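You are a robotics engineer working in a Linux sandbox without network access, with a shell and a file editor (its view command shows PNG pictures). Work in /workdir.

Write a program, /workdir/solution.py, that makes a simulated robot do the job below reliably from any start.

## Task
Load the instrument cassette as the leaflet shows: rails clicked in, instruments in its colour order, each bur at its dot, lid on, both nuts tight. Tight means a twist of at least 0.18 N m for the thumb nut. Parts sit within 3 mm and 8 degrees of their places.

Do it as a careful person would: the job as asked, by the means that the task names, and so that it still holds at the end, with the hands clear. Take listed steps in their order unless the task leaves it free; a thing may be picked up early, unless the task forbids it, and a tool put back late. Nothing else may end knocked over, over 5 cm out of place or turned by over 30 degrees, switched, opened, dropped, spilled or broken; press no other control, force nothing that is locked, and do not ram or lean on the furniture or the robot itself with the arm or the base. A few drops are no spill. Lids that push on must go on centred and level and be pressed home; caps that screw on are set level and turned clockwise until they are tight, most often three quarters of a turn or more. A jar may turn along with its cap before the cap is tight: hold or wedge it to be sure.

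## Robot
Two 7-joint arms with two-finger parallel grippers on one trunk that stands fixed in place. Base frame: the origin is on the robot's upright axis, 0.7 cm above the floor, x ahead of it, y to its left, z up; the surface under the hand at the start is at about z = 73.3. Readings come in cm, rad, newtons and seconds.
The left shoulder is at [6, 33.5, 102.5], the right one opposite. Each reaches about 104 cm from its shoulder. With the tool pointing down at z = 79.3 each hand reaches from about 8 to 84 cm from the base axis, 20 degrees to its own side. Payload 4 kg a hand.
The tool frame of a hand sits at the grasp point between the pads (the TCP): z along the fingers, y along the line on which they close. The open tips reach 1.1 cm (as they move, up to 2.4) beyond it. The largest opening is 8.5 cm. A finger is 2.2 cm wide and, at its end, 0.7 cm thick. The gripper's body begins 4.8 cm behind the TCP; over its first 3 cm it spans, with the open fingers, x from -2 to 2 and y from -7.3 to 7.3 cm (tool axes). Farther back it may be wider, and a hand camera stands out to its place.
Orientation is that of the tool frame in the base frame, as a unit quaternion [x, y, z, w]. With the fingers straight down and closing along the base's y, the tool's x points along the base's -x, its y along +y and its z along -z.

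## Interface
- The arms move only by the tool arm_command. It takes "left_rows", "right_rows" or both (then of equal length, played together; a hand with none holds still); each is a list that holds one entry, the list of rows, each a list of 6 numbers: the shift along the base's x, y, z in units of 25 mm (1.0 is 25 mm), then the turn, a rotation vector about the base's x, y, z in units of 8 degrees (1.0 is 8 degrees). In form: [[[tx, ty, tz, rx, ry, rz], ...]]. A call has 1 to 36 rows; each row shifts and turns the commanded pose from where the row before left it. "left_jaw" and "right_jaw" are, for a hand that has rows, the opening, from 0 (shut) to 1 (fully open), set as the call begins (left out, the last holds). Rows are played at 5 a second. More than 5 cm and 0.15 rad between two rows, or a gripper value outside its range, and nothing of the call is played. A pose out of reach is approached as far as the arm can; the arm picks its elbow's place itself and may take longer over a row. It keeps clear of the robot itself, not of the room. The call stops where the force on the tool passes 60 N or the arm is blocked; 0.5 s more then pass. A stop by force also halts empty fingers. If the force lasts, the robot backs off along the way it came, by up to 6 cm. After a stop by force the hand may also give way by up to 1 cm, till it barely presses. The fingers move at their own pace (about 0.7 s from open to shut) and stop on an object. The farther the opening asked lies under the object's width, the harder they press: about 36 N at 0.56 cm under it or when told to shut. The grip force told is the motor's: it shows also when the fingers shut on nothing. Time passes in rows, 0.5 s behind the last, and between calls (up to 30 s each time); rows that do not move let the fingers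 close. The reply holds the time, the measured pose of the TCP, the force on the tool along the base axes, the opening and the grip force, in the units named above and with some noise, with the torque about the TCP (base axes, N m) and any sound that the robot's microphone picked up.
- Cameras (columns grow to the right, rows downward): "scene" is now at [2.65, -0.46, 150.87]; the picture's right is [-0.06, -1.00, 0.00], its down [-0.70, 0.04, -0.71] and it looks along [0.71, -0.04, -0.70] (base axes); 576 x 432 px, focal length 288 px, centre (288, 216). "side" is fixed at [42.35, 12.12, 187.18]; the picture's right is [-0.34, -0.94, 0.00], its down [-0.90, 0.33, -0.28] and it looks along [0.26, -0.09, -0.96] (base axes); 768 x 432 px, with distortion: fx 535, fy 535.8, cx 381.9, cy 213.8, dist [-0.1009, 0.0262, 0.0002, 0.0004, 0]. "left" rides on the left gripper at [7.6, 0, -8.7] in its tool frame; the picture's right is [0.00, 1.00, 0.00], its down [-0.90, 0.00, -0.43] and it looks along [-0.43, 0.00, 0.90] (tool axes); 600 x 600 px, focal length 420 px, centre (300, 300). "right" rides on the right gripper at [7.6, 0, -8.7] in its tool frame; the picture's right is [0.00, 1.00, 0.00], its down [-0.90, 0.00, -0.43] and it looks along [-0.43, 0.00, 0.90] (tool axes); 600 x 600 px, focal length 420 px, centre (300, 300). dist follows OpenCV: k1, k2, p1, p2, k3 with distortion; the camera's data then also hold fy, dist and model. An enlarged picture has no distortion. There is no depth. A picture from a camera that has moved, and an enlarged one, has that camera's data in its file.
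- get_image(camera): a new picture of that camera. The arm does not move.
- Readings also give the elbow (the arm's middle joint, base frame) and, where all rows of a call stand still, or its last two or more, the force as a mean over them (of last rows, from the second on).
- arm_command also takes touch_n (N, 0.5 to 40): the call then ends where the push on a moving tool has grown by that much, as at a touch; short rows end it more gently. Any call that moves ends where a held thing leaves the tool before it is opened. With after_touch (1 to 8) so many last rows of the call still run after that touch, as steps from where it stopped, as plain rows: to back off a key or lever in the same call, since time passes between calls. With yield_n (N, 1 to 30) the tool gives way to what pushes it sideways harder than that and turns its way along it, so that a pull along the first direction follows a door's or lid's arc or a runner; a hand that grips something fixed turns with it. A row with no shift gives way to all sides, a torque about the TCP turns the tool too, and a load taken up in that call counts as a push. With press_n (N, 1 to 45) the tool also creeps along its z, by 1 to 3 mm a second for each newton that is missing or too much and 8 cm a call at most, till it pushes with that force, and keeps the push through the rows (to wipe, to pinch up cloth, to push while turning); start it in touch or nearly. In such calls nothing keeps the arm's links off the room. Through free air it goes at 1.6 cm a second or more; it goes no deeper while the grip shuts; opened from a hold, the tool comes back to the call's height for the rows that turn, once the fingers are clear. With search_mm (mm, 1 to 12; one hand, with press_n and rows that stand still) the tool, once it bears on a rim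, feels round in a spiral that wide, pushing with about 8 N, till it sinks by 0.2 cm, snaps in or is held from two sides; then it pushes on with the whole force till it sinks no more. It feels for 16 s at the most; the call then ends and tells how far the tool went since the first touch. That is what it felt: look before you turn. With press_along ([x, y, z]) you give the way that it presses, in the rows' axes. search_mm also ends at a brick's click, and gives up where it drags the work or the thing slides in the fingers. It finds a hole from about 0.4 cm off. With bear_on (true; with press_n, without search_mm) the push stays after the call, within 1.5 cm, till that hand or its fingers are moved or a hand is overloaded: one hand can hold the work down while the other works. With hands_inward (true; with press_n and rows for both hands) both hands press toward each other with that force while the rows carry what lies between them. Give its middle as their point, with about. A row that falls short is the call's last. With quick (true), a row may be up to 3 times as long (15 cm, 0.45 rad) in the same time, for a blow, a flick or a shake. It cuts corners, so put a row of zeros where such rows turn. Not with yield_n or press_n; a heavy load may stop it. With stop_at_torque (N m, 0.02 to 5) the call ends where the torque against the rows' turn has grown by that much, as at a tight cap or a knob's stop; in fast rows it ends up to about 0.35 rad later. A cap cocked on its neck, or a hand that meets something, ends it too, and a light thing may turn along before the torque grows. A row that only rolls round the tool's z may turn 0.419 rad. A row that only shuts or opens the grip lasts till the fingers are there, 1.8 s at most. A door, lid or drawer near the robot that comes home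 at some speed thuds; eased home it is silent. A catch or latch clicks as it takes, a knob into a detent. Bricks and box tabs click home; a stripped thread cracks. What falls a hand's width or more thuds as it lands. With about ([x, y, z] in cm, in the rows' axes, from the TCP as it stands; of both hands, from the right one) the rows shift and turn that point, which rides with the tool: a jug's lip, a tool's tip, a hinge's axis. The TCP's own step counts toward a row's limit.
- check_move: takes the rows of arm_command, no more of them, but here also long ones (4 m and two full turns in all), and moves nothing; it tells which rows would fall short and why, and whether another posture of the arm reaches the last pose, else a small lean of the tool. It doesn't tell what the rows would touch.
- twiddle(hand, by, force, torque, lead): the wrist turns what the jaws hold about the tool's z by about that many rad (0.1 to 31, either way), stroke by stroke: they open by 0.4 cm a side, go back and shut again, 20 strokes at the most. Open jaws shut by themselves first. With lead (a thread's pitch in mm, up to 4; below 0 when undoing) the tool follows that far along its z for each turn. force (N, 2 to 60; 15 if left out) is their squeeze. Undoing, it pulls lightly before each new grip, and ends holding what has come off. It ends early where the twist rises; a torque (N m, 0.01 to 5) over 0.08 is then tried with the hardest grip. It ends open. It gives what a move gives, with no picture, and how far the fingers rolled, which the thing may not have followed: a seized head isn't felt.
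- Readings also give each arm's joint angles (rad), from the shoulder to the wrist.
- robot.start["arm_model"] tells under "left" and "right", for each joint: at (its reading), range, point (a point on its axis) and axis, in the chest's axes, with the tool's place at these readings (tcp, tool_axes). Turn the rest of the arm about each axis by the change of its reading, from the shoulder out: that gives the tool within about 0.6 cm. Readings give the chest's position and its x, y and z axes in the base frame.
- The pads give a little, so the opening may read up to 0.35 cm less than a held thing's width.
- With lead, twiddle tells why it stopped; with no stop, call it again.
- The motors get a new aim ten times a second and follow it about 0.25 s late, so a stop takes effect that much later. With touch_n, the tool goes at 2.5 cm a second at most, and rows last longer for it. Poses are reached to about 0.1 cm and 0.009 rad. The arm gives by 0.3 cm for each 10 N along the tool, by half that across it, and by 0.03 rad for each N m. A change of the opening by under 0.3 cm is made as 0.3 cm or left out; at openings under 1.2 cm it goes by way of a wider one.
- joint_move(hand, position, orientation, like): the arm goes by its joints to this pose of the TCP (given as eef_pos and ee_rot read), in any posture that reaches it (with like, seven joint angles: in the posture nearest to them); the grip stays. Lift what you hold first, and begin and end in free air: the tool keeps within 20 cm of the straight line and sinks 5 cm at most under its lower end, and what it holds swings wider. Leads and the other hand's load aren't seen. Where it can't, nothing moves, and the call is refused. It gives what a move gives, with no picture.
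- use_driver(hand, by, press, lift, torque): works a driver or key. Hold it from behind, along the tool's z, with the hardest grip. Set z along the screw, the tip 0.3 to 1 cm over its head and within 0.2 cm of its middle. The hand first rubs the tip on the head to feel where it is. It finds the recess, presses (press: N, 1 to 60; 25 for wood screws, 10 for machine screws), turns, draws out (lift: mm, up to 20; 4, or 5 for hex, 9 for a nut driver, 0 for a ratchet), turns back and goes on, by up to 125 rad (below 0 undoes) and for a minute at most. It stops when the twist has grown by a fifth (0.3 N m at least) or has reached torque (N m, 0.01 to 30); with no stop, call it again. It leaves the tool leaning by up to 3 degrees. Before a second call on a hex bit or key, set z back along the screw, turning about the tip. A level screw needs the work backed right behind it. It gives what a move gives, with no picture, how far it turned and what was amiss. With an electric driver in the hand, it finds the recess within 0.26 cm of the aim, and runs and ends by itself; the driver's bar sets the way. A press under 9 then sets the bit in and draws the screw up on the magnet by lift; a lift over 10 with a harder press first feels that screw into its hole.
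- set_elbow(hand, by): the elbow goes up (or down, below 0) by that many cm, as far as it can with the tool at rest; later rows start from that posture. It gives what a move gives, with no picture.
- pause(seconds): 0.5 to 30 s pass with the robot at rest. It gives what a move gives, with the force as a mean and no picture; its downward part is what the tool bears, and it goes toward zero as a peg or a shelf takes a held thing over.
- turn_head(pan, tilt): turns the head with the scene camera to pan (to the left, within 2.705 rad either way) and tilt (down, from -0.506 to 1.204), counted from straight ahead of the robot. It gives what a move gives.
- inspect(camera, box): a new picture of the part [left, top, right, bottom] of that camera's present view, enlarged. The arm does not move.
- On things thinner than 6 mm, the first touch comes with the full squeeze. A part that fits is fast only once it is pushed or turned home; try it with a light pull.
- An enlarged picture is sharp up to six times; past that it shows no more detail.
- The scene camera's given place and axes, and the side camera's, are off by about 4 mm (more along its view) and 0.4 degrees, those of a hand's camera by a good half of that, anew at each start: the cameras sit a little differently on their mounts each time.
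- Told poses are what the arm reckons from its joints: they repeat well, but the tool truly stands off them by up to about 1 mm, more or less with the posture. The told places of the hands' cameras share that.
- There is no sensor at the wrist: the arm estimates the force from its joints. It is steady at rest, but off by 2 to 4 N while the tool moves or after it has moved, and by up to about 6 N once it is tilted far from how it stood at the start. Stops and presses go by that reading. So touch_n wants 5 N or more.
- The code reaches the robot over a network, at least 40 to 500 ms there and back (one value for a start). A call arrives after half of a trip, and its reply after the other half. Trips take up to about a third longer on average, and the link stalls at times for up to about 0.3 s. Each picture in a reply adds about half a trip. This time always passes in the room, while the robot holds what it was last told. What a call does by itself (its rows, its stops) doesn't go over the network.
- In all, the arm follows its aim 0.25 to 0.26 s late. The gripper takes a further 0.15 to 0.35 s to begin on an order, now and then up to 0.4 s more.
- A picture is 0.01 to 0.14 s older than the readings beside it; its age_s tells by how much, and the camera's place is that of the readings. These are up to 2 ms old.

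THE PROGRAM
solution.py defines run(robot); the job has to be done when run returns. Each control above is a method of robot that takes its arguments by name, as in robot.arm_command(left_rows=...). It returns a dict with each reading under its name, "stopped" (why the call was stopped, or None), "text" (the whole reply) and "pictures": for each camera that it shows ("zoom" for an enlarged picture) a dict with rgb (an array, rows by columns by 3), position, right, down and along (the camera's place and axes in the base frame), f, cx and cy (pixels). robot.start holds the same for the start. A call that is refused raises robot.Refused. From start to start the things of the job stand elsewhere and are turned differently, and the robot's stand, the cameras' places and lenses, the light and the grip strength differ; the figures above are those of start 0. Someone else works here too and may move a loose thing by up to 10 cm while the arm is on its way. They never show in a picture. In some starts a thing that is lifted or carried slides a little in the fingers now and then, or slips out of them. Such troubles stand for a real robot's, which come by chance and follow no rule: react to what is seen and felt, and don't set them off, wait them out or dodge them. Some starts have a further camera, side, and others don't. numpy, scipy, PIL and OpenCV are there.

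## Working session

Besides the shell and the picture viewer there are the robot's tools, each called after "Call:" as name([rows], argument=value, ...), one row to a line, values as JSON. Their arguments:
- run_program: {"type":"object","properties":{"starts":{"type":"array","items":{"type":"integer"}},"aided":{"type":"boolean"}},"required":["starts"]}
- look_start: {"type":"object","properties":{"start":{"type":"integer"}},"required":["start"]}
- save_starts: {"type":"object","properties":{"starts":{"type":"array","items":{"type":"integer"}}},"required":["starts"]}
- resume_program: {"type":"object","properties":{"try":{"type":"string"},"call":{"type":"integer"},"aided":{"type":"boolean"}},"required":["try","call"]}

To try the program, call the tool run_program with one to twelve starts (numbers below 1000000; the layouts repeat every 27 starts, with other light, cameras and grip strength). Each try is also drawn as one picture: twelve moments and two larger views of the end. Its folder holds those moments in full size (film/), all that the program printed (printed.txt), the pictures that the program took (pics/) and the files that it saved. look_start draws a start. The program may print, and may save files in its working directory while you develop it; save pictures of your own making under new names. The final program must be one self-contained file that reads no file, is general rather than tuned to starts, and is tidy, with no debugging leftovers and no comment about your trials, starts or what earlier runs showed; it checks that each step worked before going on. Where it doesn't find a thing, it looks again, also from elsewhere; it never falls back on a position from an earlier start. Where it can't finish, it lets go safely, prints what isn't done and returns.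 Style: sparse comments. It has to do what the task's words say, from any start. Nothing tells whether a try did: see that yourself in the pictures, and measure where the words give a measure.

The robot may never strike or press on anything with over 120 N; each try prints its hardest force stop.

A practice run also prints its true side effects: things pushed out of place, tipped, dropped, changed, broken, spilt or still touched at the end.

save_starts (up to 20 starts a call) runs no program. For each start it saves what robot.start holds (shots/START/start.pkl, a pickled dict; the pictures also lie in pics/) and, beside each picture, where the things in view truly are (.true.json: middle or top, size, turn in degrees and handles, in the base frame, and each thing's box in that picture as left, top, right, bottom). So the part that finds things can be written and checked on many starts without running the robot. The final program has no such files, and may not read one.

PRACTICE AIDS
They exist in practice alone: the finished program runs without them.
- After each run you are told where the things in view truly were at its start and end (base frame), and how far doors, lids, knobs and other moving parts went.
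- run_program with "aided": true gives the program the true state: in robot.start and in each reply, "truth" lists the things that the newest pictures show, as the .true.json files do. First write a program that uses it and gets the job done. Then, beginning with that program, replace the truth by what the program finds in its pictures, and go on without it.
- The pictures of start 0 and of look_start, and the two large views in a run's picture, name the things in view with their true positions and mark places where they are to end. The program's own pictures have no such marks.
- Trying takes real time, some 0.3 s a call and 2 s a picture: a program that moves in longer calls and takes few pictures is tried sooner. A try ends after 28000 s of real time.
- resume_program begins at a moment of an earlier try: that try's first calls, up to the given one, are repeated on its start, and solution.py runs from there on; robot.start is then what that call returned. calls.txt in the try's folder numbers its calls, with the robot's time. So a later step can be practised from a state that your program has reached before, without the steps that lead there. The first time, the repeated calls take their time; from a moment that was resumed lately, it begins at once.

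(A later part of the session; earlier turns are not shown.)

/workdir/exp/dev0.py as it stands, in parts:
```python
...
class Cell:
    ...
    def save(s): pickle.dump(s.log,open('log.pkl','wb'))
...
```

View /workdir/tmp/A.png

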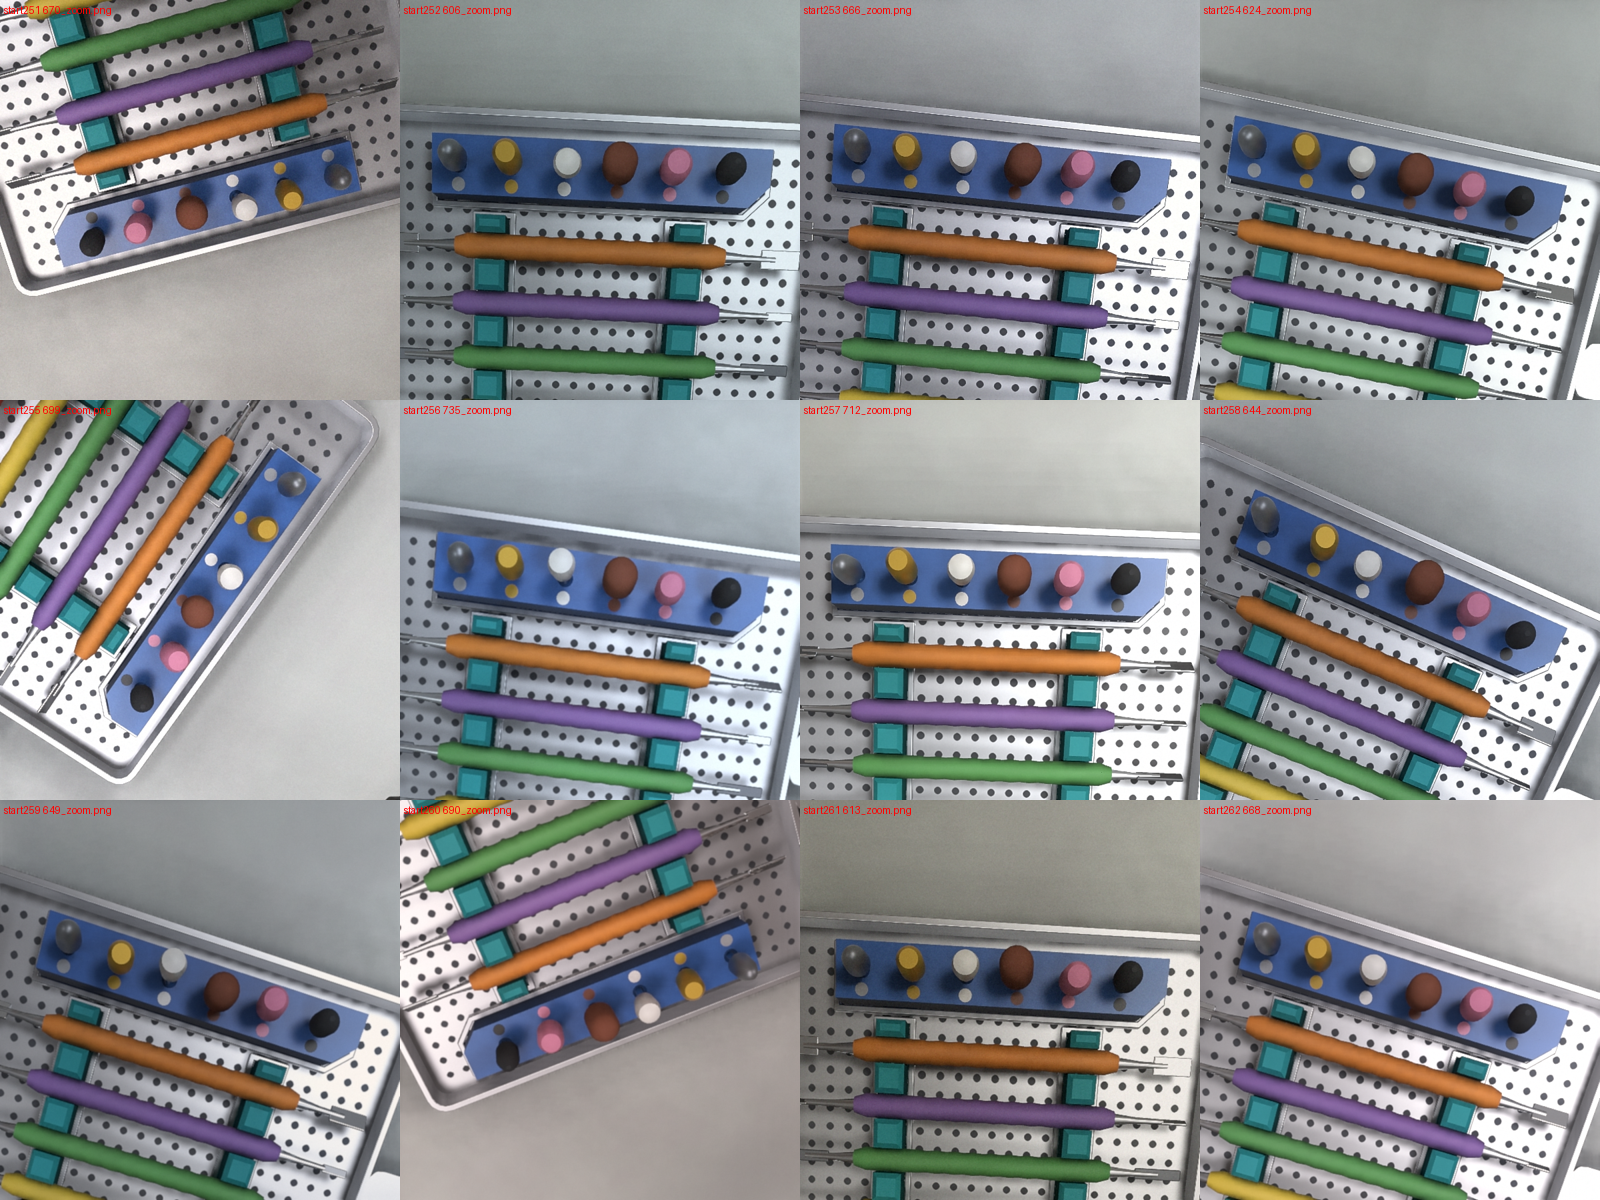

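View /workdir/tmp/C.png

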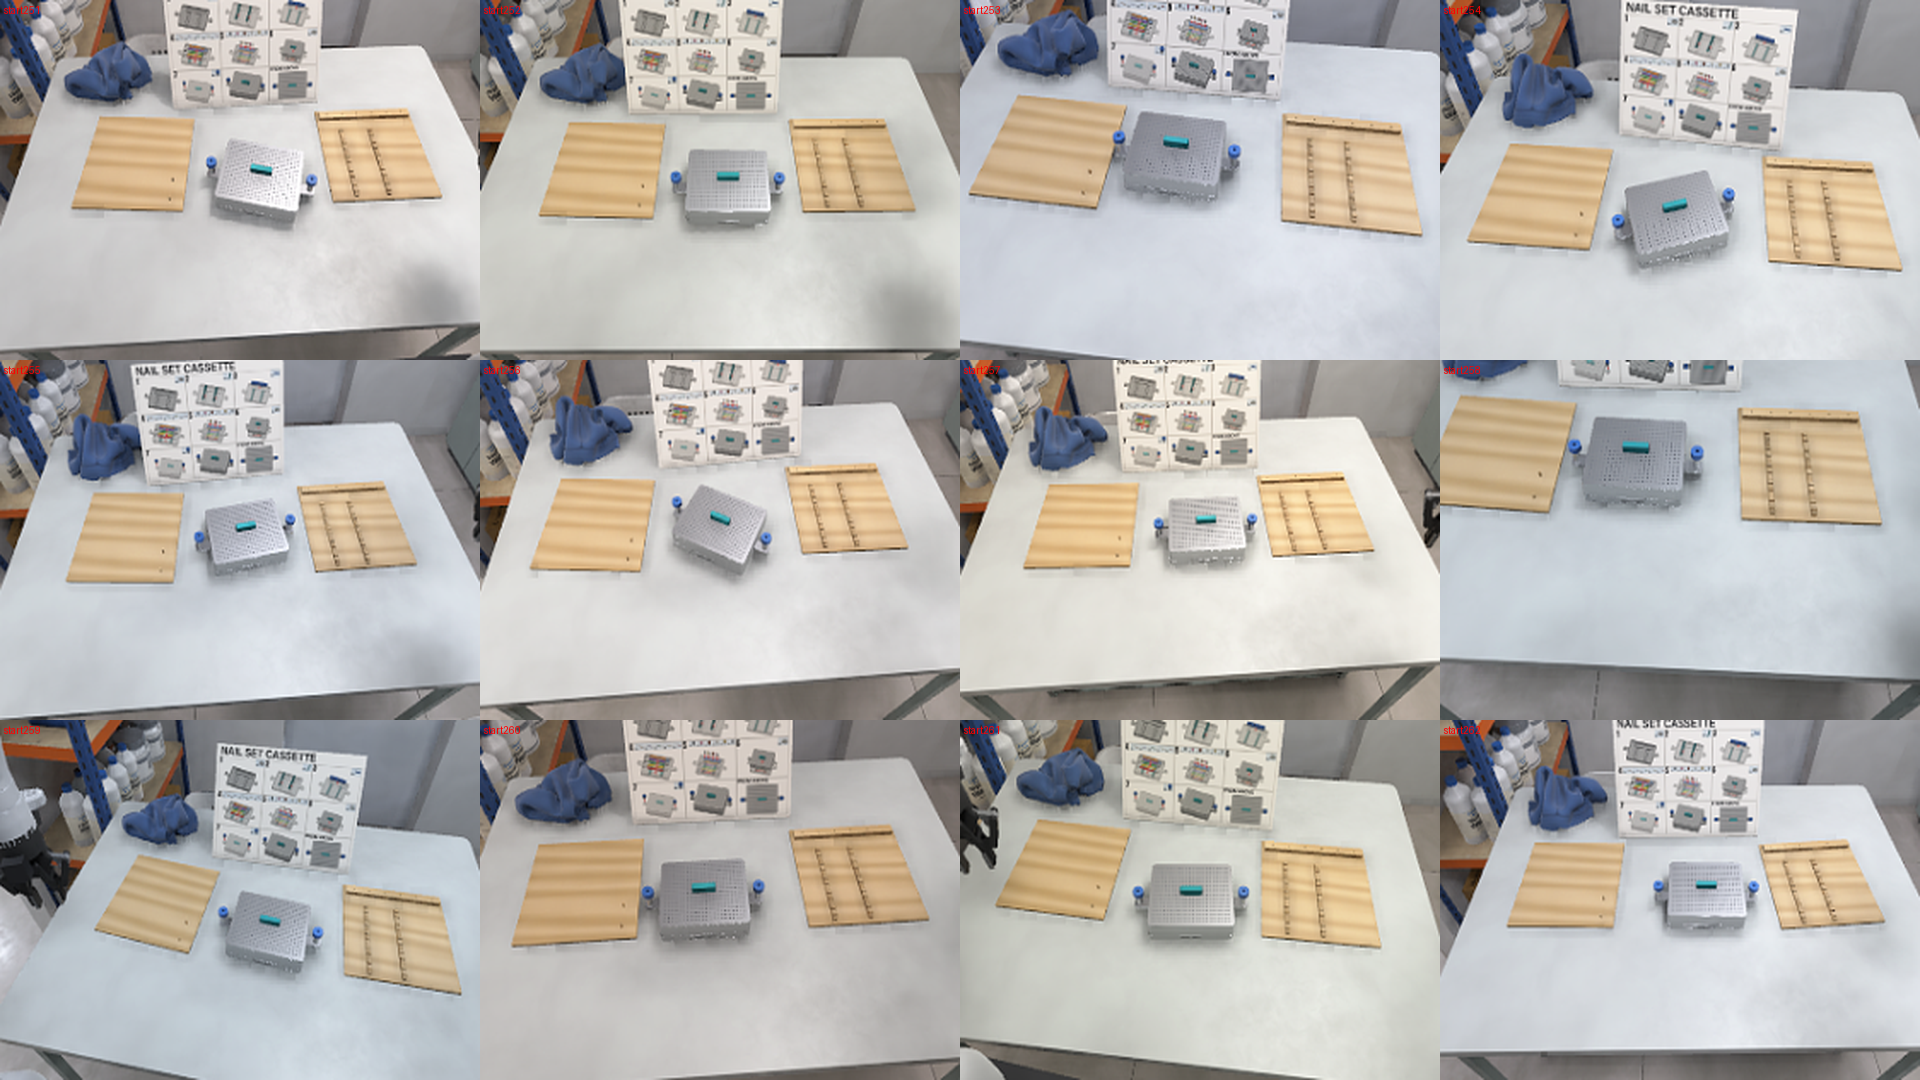

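View /workdir/tmp/B.png

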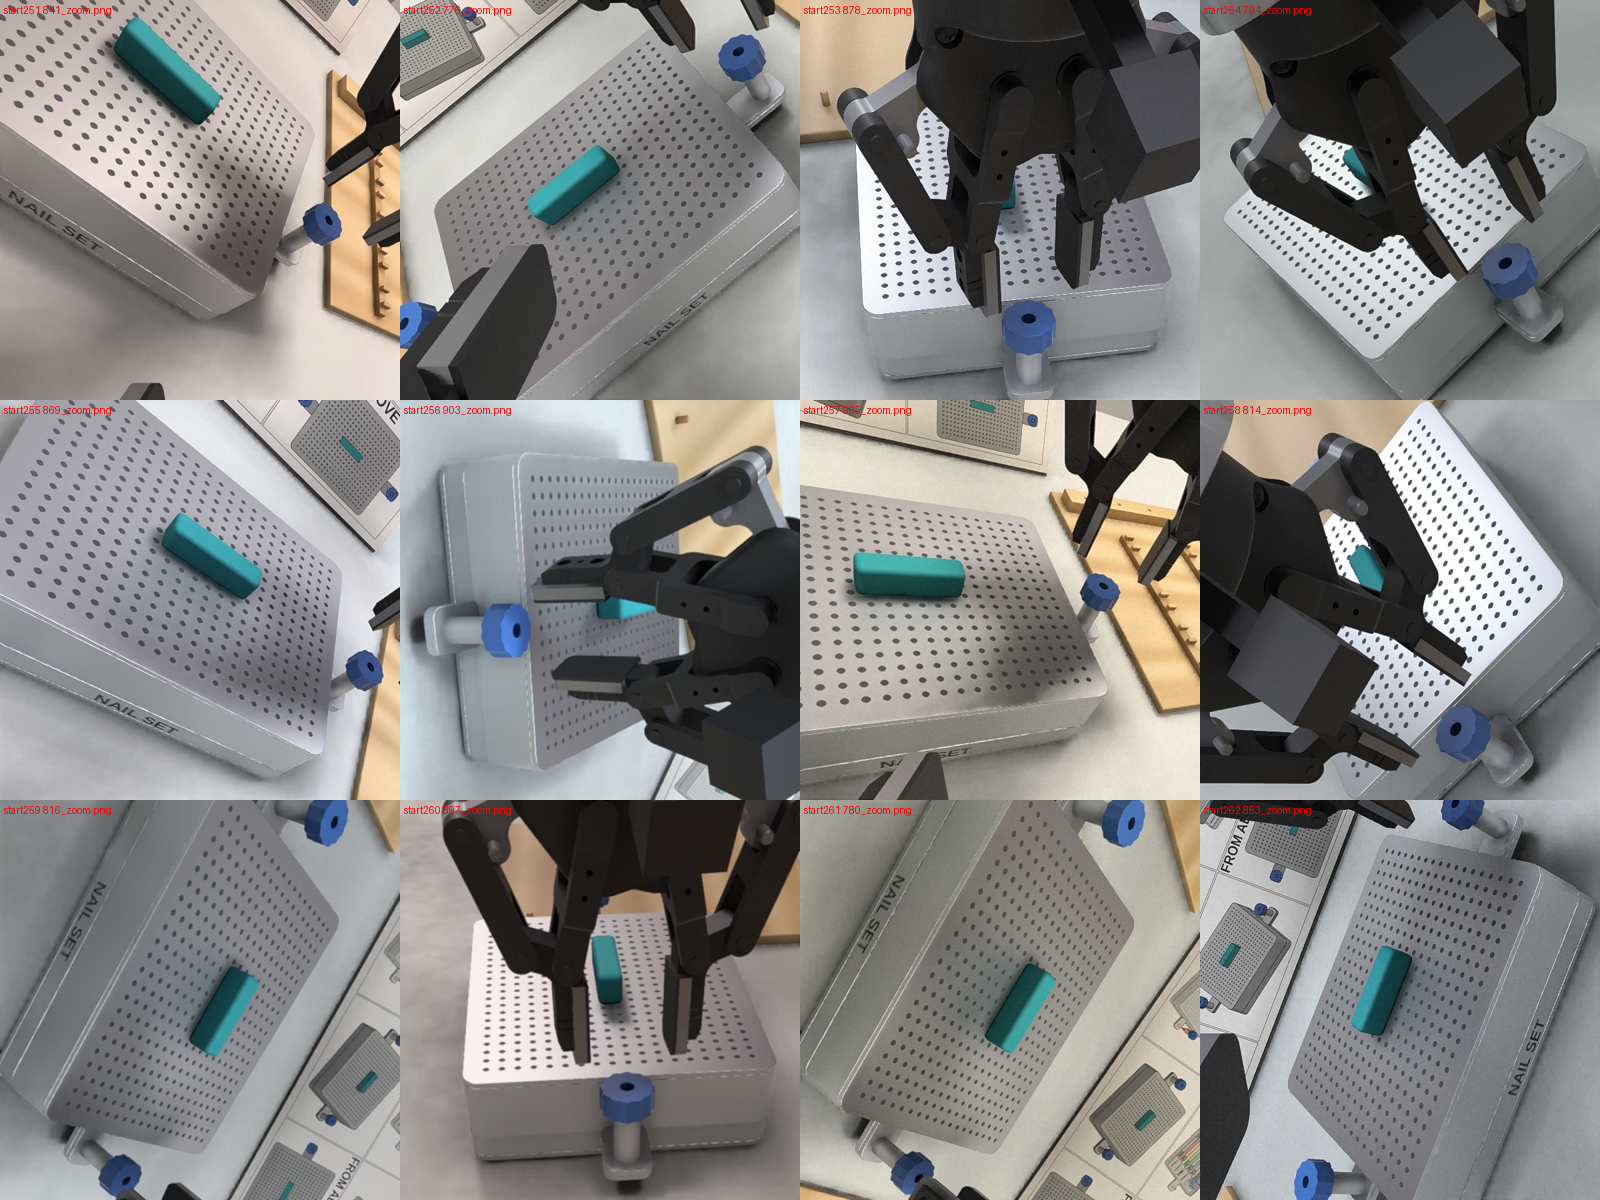

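```bash
cd /workdir && for d in runs/055_start*; do echo "== $d"; cat $d/printed.txt | cut -c1-200; done
```

```text
== runs/055_start251
grey bur: stopped in row 5 (right hand): the held thing left the tool
left nut: holds 0.30 N m
right nut: holds 0.36 N m
The cassette is loaded and closed.
== runs/055_start252
grey bur: the fingers met something on the way to the grey bur
grey bur: the fingers did not close on the grey bur
left nut: holds 0.38 N m
right nut: holds 0.39 N m
The cassette is loaded and closed.
== runs/055_start253
bur block: the bur block is no longer where it was
grey bur: the right arm does not reach there
lid: the lid does not go into its seat
left nut: holds 0.36 N m
right nut: holds 0.44 N m
The cassette is loaded and closed.
== runs/055_start254
left rail: the left rail has slid in the fingers
left nut: holds 0.42 N m
right nut: holds 0.35 N m
The cassette is loaded and closed.
== runs/055_start255
left nut: holds 0.31 N m
right nut: holds 0.38 N m
The cassette is loaded and closed.
== runs/055_start256
grey bur: the fingers met something on the way to the brown bur
grey bur: the fingers met something on the way to the brown bur
grey bur: the fingers met something on the way to the brown bur
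pink bur: stopped in row 16 (right hand): the held thing left the tool
left nut: holds 0.32 N m
right nut: holds 0.29 N m
The cassette is loaded and closed.
== runs/055_start257
lid: stopped in row 3 (left hand): the held thing left the tool
left nut: holds 0.31 N m
right nut: holds 0.32 N m
The cassette is loaded and closed.
== runs/055_start258
left nut: holds 0.42 N m
right nut: holds 0.42 N m
The cassette is loaded and closed.
== runs/055_start259
white bur: the fingers did not close on the white bur
white bur: stopped in row 3 (right hand): the held thing left the tool
left nut: holds 0.29 N m
right nut: holds 0.32 N m
The cassette is loaded and closed.
== runs/055_start260
gold bur: the gold bur is no longer where it was
left nut: holds 0.34 N m
right nut: holds 0.02 N m
right nut: holds 0.30 N m
The cassette is loaded and closed.
== runs/055_start261
left nut: holds 0.32 N m
right nut: holds 0.40 N m
The cassette is loaded and closed.
== runs/055_start262
grey bur: stopped in row 5 (right hand): the held thing left the tool
left nut: holds 0.23 N m
right nut: holds 0.34 N m
The cassette is loaded and closed.
```

```bash
cd /workdir && python3 - <<'E'
import glob
from PIL import Image, ImageDraw
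W,H=480,360
S=[251,253,254,256]
A=Image.new('RGB',(4*W,2*H))
for n,s in enumerate(S):
    for r,k in enumerate(('00','11')):
        p=sorted(glob.glob(f'runs/055_start{s}/film/{k}_*.png'))[-1]
        im=Image.open(p).convert('RGB'); w,h=im.size
        im=im.crop((int(.28*w),int(.28*h),int(.72*w),int(.75*h))).resize((W,H),Image.LANCZOS)
        ImageDraw.Draw(im).text((4,4),f'{s} {k}',fill='red')
        A.paste(im,(n*W,r*H))
A.save('tmp/D.png')
E
wc solution.py; cmp solution.py runs/055_start251/solution.py && echo same; grep -nE 'truth|pickle|open\(|\.save|imwrite|np\.load' solution.py; grep -nE '^(import|from) ' solution.py; grep -nE '#' solution.py | cut -c1-170; grep -niE 'trial|earlier|start [0-9]|debug' solution.py
```

```text
 1946 11777 99055 solution.py
same
5:import contextlib
6:import copy
7:import itertools
8:import re
9:from dataclasses import dataclass
11:import cv2
12:import numpy as np
13:from scipy import ndimage
14:from scipy.optimize import least_squares, linear_sum_assignment
15:from scipy.spatial import cKDTree
16:from scipy.spatial.transform import Rotation, Slerp
26:# ---------------------------------------------------------------- geometry
136:# ---------------------------------------------------------------- the hand and the parts
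193:THREAD_PITCH, TIGHT = 1, .18                      # of the nuts, in mm and N m
223:# ---------------------------------------------------------------- vision
225:# Bounds of hue, saturation and value, once the table top has been scaled to white. Gold has a second set for its glint.
539:# ---------------------------------------------------------------- the arms
544:ELBOW_ROOM = 13                                   # least distance between the two arms' centre lines
545:TRUNK_ROOM = 18                                   # how far elbow and wrist should stay from the robot's axis
546:STIFFNESS = 25                                    # N per cm by which the tool is held off its aim sideways
547:SCATTER = np.array([.05, .05, .05, .3, .3, .3])   # how far a move ends off its aim by mere chance
590:        self.idle_force = np.zeros(3)             # what was last read in free air
591:        self.watching = False                     # it stands where it was posted to watch the other's work
592:        self.shunned = []                         # goals with which the part in work has come to no good end
593:        self.sightings = {}                       # where its camera last showed each thing that parts go on
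812:# ---------------------------------------------------------------- how each part is held and seated
879:    long_axis = 0                                 # which of its own axes that is
880:    lies = np.eye(4)[None]                        # the ways in which it may be found lying
881:    rests = np.eye(4)[None]                       # how it may be put down, best first; from a slant it falls over
883:    spread = (.3, .3, .6, 12, 4, 2)               # how far a first guess of its pose may be off
884:    least_share = .6                              # the share of its outline that a picture must show
885:    entry = .4                                    # how far over its seat it is still free
886:    let_go = 0                                    # how far over its seat the fingers may have to leave it
887:    leeway = .2                                   # how far over its seat it may seem to be when it is home
888:    slack = .3                                    # and how far aside of it
889:    dip = .1                                      # how much deeper than their grasp the fingers aim
890:    force = 40                                    # the push, in N, that takes it home
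891:    locks = False                                 # whether it must be heard or felt to be fast
892:    press_at = (0,)                               # where along its length it is pushed
893:    rolls = False                                 # whether a fingertip can roll it out of a corner
894:    snug = False                                  # its grasps are made to just fit between rim and neighbours
899:        self.dead_ends = []                       # places at which no grasp would do
1034:# ---------------------------------------------------------------- the workplace: finding things
1051:        self.fast = False                         # the part in work was heard to click in, or felt to be tight
1052:        self.last_goal = None                     # the arm that travelled last, and where to
1435:# ---------------------------------------------------------------- choosing grasps
1445:    tool: np.ndarray                              # where the hand takes the part
1446:    goal: np.ndarray                              # where the part goes
1447:    final: bool = True                            # whether that is its seat
1595:# ---------------------------------------------------------------- the job
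```

View /workdir/tmp/D.png

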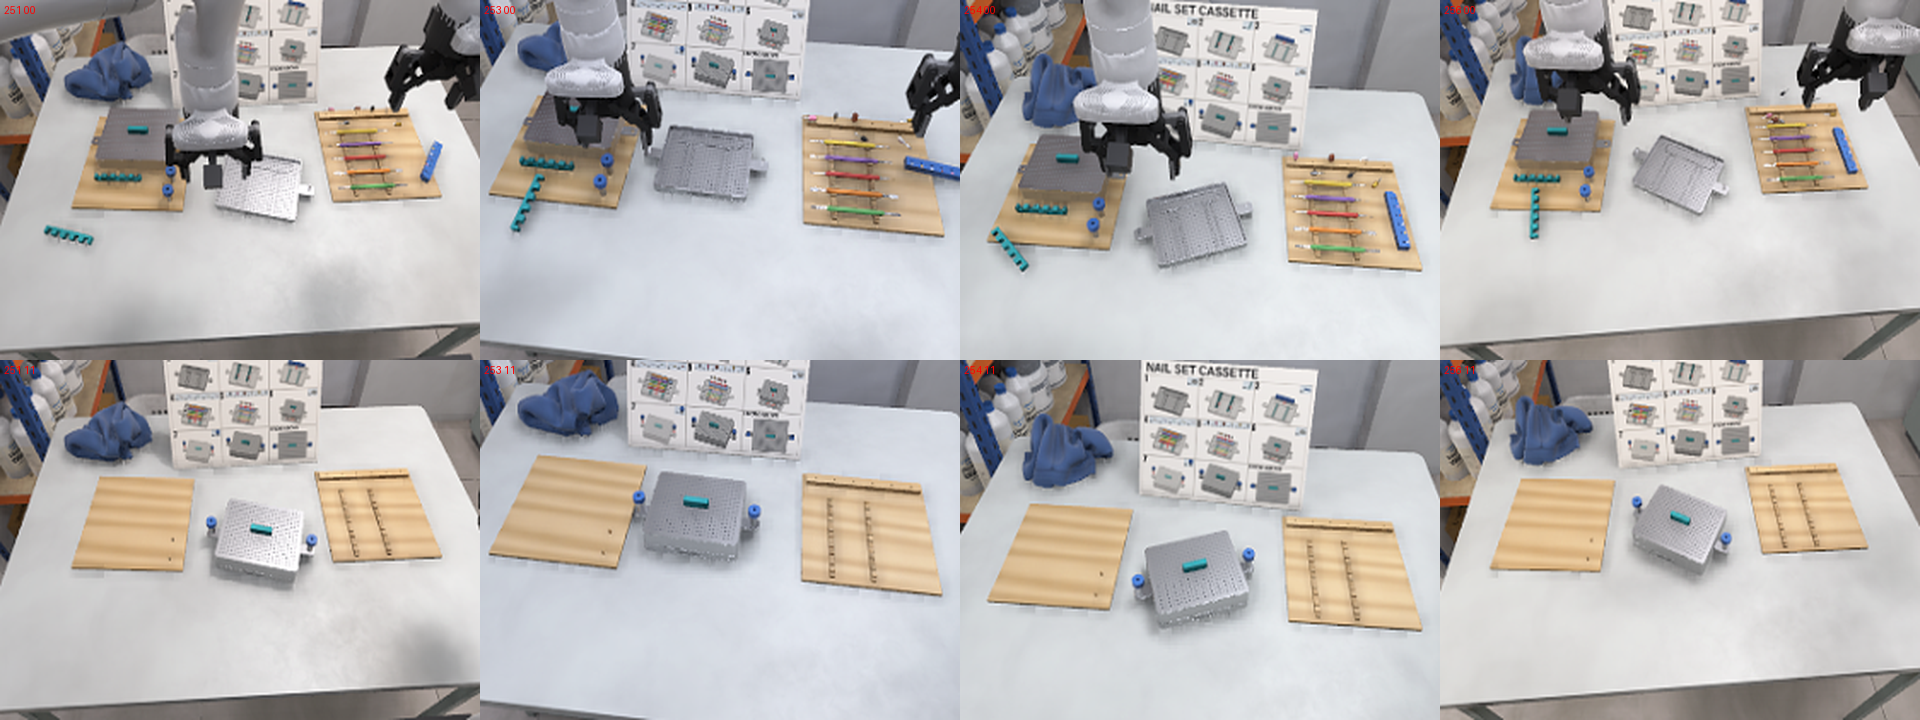

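```bash
cd /workdir && sed -n 1,25p solution.py; grep -niE 'leaflet|order|dot' solution.py | cut -c1-190; sed -n 1880,1946p solution.py
```

```text
"""Loads the instrument cassette as its leaflet shows.

Lengths are in cm, angles in degrees (joints in rad), poses are 4x4 matrices in the base frame.
"""
import contextlib
import copy
import itertools
import re
from dataclasses import dataclass

import cv2
import numpy as np
from scipy import ndimage
from scipy.optimize import least_squares, linear_sum_assignment
from scipy.spatial import cKDTree
from scipy.spatial.transform import Rotation, Slerp

inv, norm = np.linalg.inv, np.linalg.norm
UP = np.array([0, 0, 1.])


class Setback(Exception):
    """A step did not go as planned; it may be tried again."""


1:"""Loads the instrument cassette as its leaflet shows.
190:NOTCH_PITCH, HOLE_PITCH, DOT_PITCH, DOT_COUNT = 2.25, 2.1, .8, np.array([18, 22])
207:LEAFLET = Shape(('any', box((0, .1), 21, (0, 29.8))))
421:def find_dots(view, plane, reach):
422:    """Round dark dots on the plane, as points in space."""
434:    """The pose of a thing that bears the dot grid at that height, or None.
436:    Of the ways in which the grid covers the dots equally well, the one nearest to the given pose is taken.
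439:    dots = find_dots(view, plane, reach)
440:    places = apply(inv(plane), dots) @ [1, 1j, 0]
441:    pairs = cKDTree(dots).query_pairs(1.2 * DOT_PITCH, output_type='ndarray')
447:    dots = dots[np.unique(pairs[even])]
448:    if len(dots) < 25:
450:    pixels = view.project(dots)
451:    dots = view.eye + (dots - view.eye) * DOT_PITCH / abs(links[even]).mean()
452:    crowd = cKDTree(dots).query_ball_point(dots, 2.5, return_length=True)
453:    seed = dots[np.argmax(crowd - norm(dots - plane[:3, 3], axis=1))]
456:        eye, local = apply(inv(lattice), [view.eye]), apply(inv(lattice), dots)
458:        cells = np.round(local / DOT_PITCH)
459:        used = (norm(local - cells * DOT_PITCH, axis=1) < slack) & (norm(local, axis=1) < radius)
462:            seen = view.project(apply(start @ nudge(step), cells[used] * DOT_PITCH))
469:    options = lattice @ shift(i * DOT_PITCH, j * DOT_PITCH, -height) @ turn('z', quarter)
470:    halves = np.where(quarter[:, None] % 180, DOT_COUNT[::-1], DOT_COUNT) / 2
501:        along, across = (np.sqrt(cv2.transform(cv2.Sobel(flat, -1, *order, scale=1 / 8) ** 2, np.ones((1, 3))))
502:                         for order in ((0, 1), (1, 0)))
944:        dots_and_gaps = apply(pose, np.transpose(every(np.linspace(*BLOCK_HOLES[[0, -1]], 11), .75, 1.5)))
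945:        blue = likeness(view.sample([view.project(dots_and_gaps)]), 'blue')[0]
1038:DOT_TINTS = {'grey': (.93, .94, .98), 'gold': (1.09, .91, .47), 'white': (1.27, 1.25, 1.26),
1053:        self.cassette, self.leaflet = Thing('cassette', CASSETTE), Thing('leaflet', LEAFLET)
1078:        return [(thing.shape, thing.pose) for thing in [self.cassette, self.leaflet, *self.boards, *self.parts]
1082:        return [] if self.leaflet.pose is None else [(LEAFLET, self.leaflet.pose)]
1131:            self.find_leaflet(overview)
1133:        self.read_leaflet()
1191:    def find_leaflet(self, view):
1194:        self.leaflet.pose = best_of(fit(LEAFLET, start, [view], (4, 5, .1, 0, 1.5, 6), foot) for start in starts)[0]
1196:    def read_leaflet(self):
1197:        """Gives each instrument its notch, from the colour bars in the leaflet's fourth picture."""
1198:        panel, scale = self.leaflet.pose @ shift(0, 13.5, 13.5) @ turn('y', 90), 16
1206:            order = np.argsort(places[:, 0])
1207:            if min(bar.max() for bar in bars) > .08 and (abs(np.diff(places[order], axis=0) - (.65, 0)) < (.4, 1.5)).all():
1208:                self.instruments = [self.instruments[i] for i in order]
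1214:        raise Setback('the leaflet cannot be read')
1216:    def read_dots(self):
1217:        """Gives each bur its hole, from the dots on the block."""
1219:        dots, beside = (np.transpose(every(BLOCK_HOLES, y, 1.5)) for y in (.75, -.7))
1221:            self.go_over(arm, block.centre, distance, apply(raised(block.pose, .2), dots))
1224:            tints = np.array([view.tint(dot, .2).ravel() / view.tint(blue, .2).ravel()[2]
1225:                              for dot, blue in zip(apply(pose, dots), apply(pose, beside))])
1226:            misses = ((np.array([DOT_TINTS[part.colour] for part in self.burs])[:, None] - tints) ** 2).sum(2)
1232:        raise Setback('the dots on the block cannot be told apart')
1359:        x, y, _ = apply(inv(levelled(self.leaflet.pose)), places).T
1501:        order = np.argsort(costs)[:np.isfinite(costs).sum()]
1502:        for first in range(0, len(order), 40):
1503:            batch = order[first:first + 40]
1835:            cell.read_dots()
1867:        costs = Planner.effort(arm, tools) + np.dot((.02, .005), apart(tools, arm.aim))
                    self.let_go(arm)
                else:
                    self.set_aside(arm)
            if arm.is_low:
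                arm.set_opening(arm.opening + RELEASE)
                arm.rise()

    def persist(self, what, step, *arguments):
        """Repeats the step till it tells of success, and sorts things out after each setback."""
        cell, doubt = self.cell, False
        for arm in cell.arms:
            arm.shunned.clear()
        for _ in range(ATTEMPTS):
            try:
                if doubt:
                    self.free_hands()
                    cell.follow_cassette()
                    doubt = False
                if step(*arguments):
                    return
            except self.troubles as trouble:
                print(f'{what}: {trouble}')
                doubt, (arm, goal) = True, cell.last_goal
                arm.shunned.append(goal)
        raise Setback(f'no success with the {what}')

    def review(self):
        """Looks over the loose contents before they are covered."""
        cell, arm = self.cell, self.cell.arms[1]
        cell.go_over(arm, cell.cassette.centre, 28, apply(cell.cassette.pose, CASSETTE.points))
        cell.post_watcher(arm, np.array([arm.aim] * 2), cell.block, raised(cell.block.pose, 2))
        for part in (cell.block, *cell.instruments, *cell.burs):
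            above = self.check(part, arm)
            part.seated = above is not None and above < 1.5 * part.leeway
            part.pose = cell.seat_of(part)
        return True

    def load_all(self, parts):
        while part := next((part for part in parts if not part.seated), None):
            self.cell.fast = False
            self.persist(part.name, self.load, part)
            part.seated, part.pose = True, self.cell.seat_of(part)

    def work(self):
        cell = self.cell
        self.persist('survey', cell.survey)
        contents = [*cell.rails, cell.block, *cell.instruments, *cell.burs]
        self.load_all(contents)
        self.persist('review', self.review)
        self.load_all([*contents, cell.lid, *cell.nuts])

    def withdraw(self):
        self.free_hands()
        for arm in self.cell.arms:
            arm.travel(arm.home)
        return True


def run(robot):
    job = Job(robot)
    for stage in (job.work, lambda: job.persist('withdrawal', job.withdraw)):
        try:
            stage()
        except Setback as trouble:
            print(f'Gave up: {trouble}.')
    missing = [part.name for part in job.cell.parts if not part.seated]
    print(f'Not done: {", ".join(missing)}.' if missing else 'The cassette is loaded and closed.')
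```

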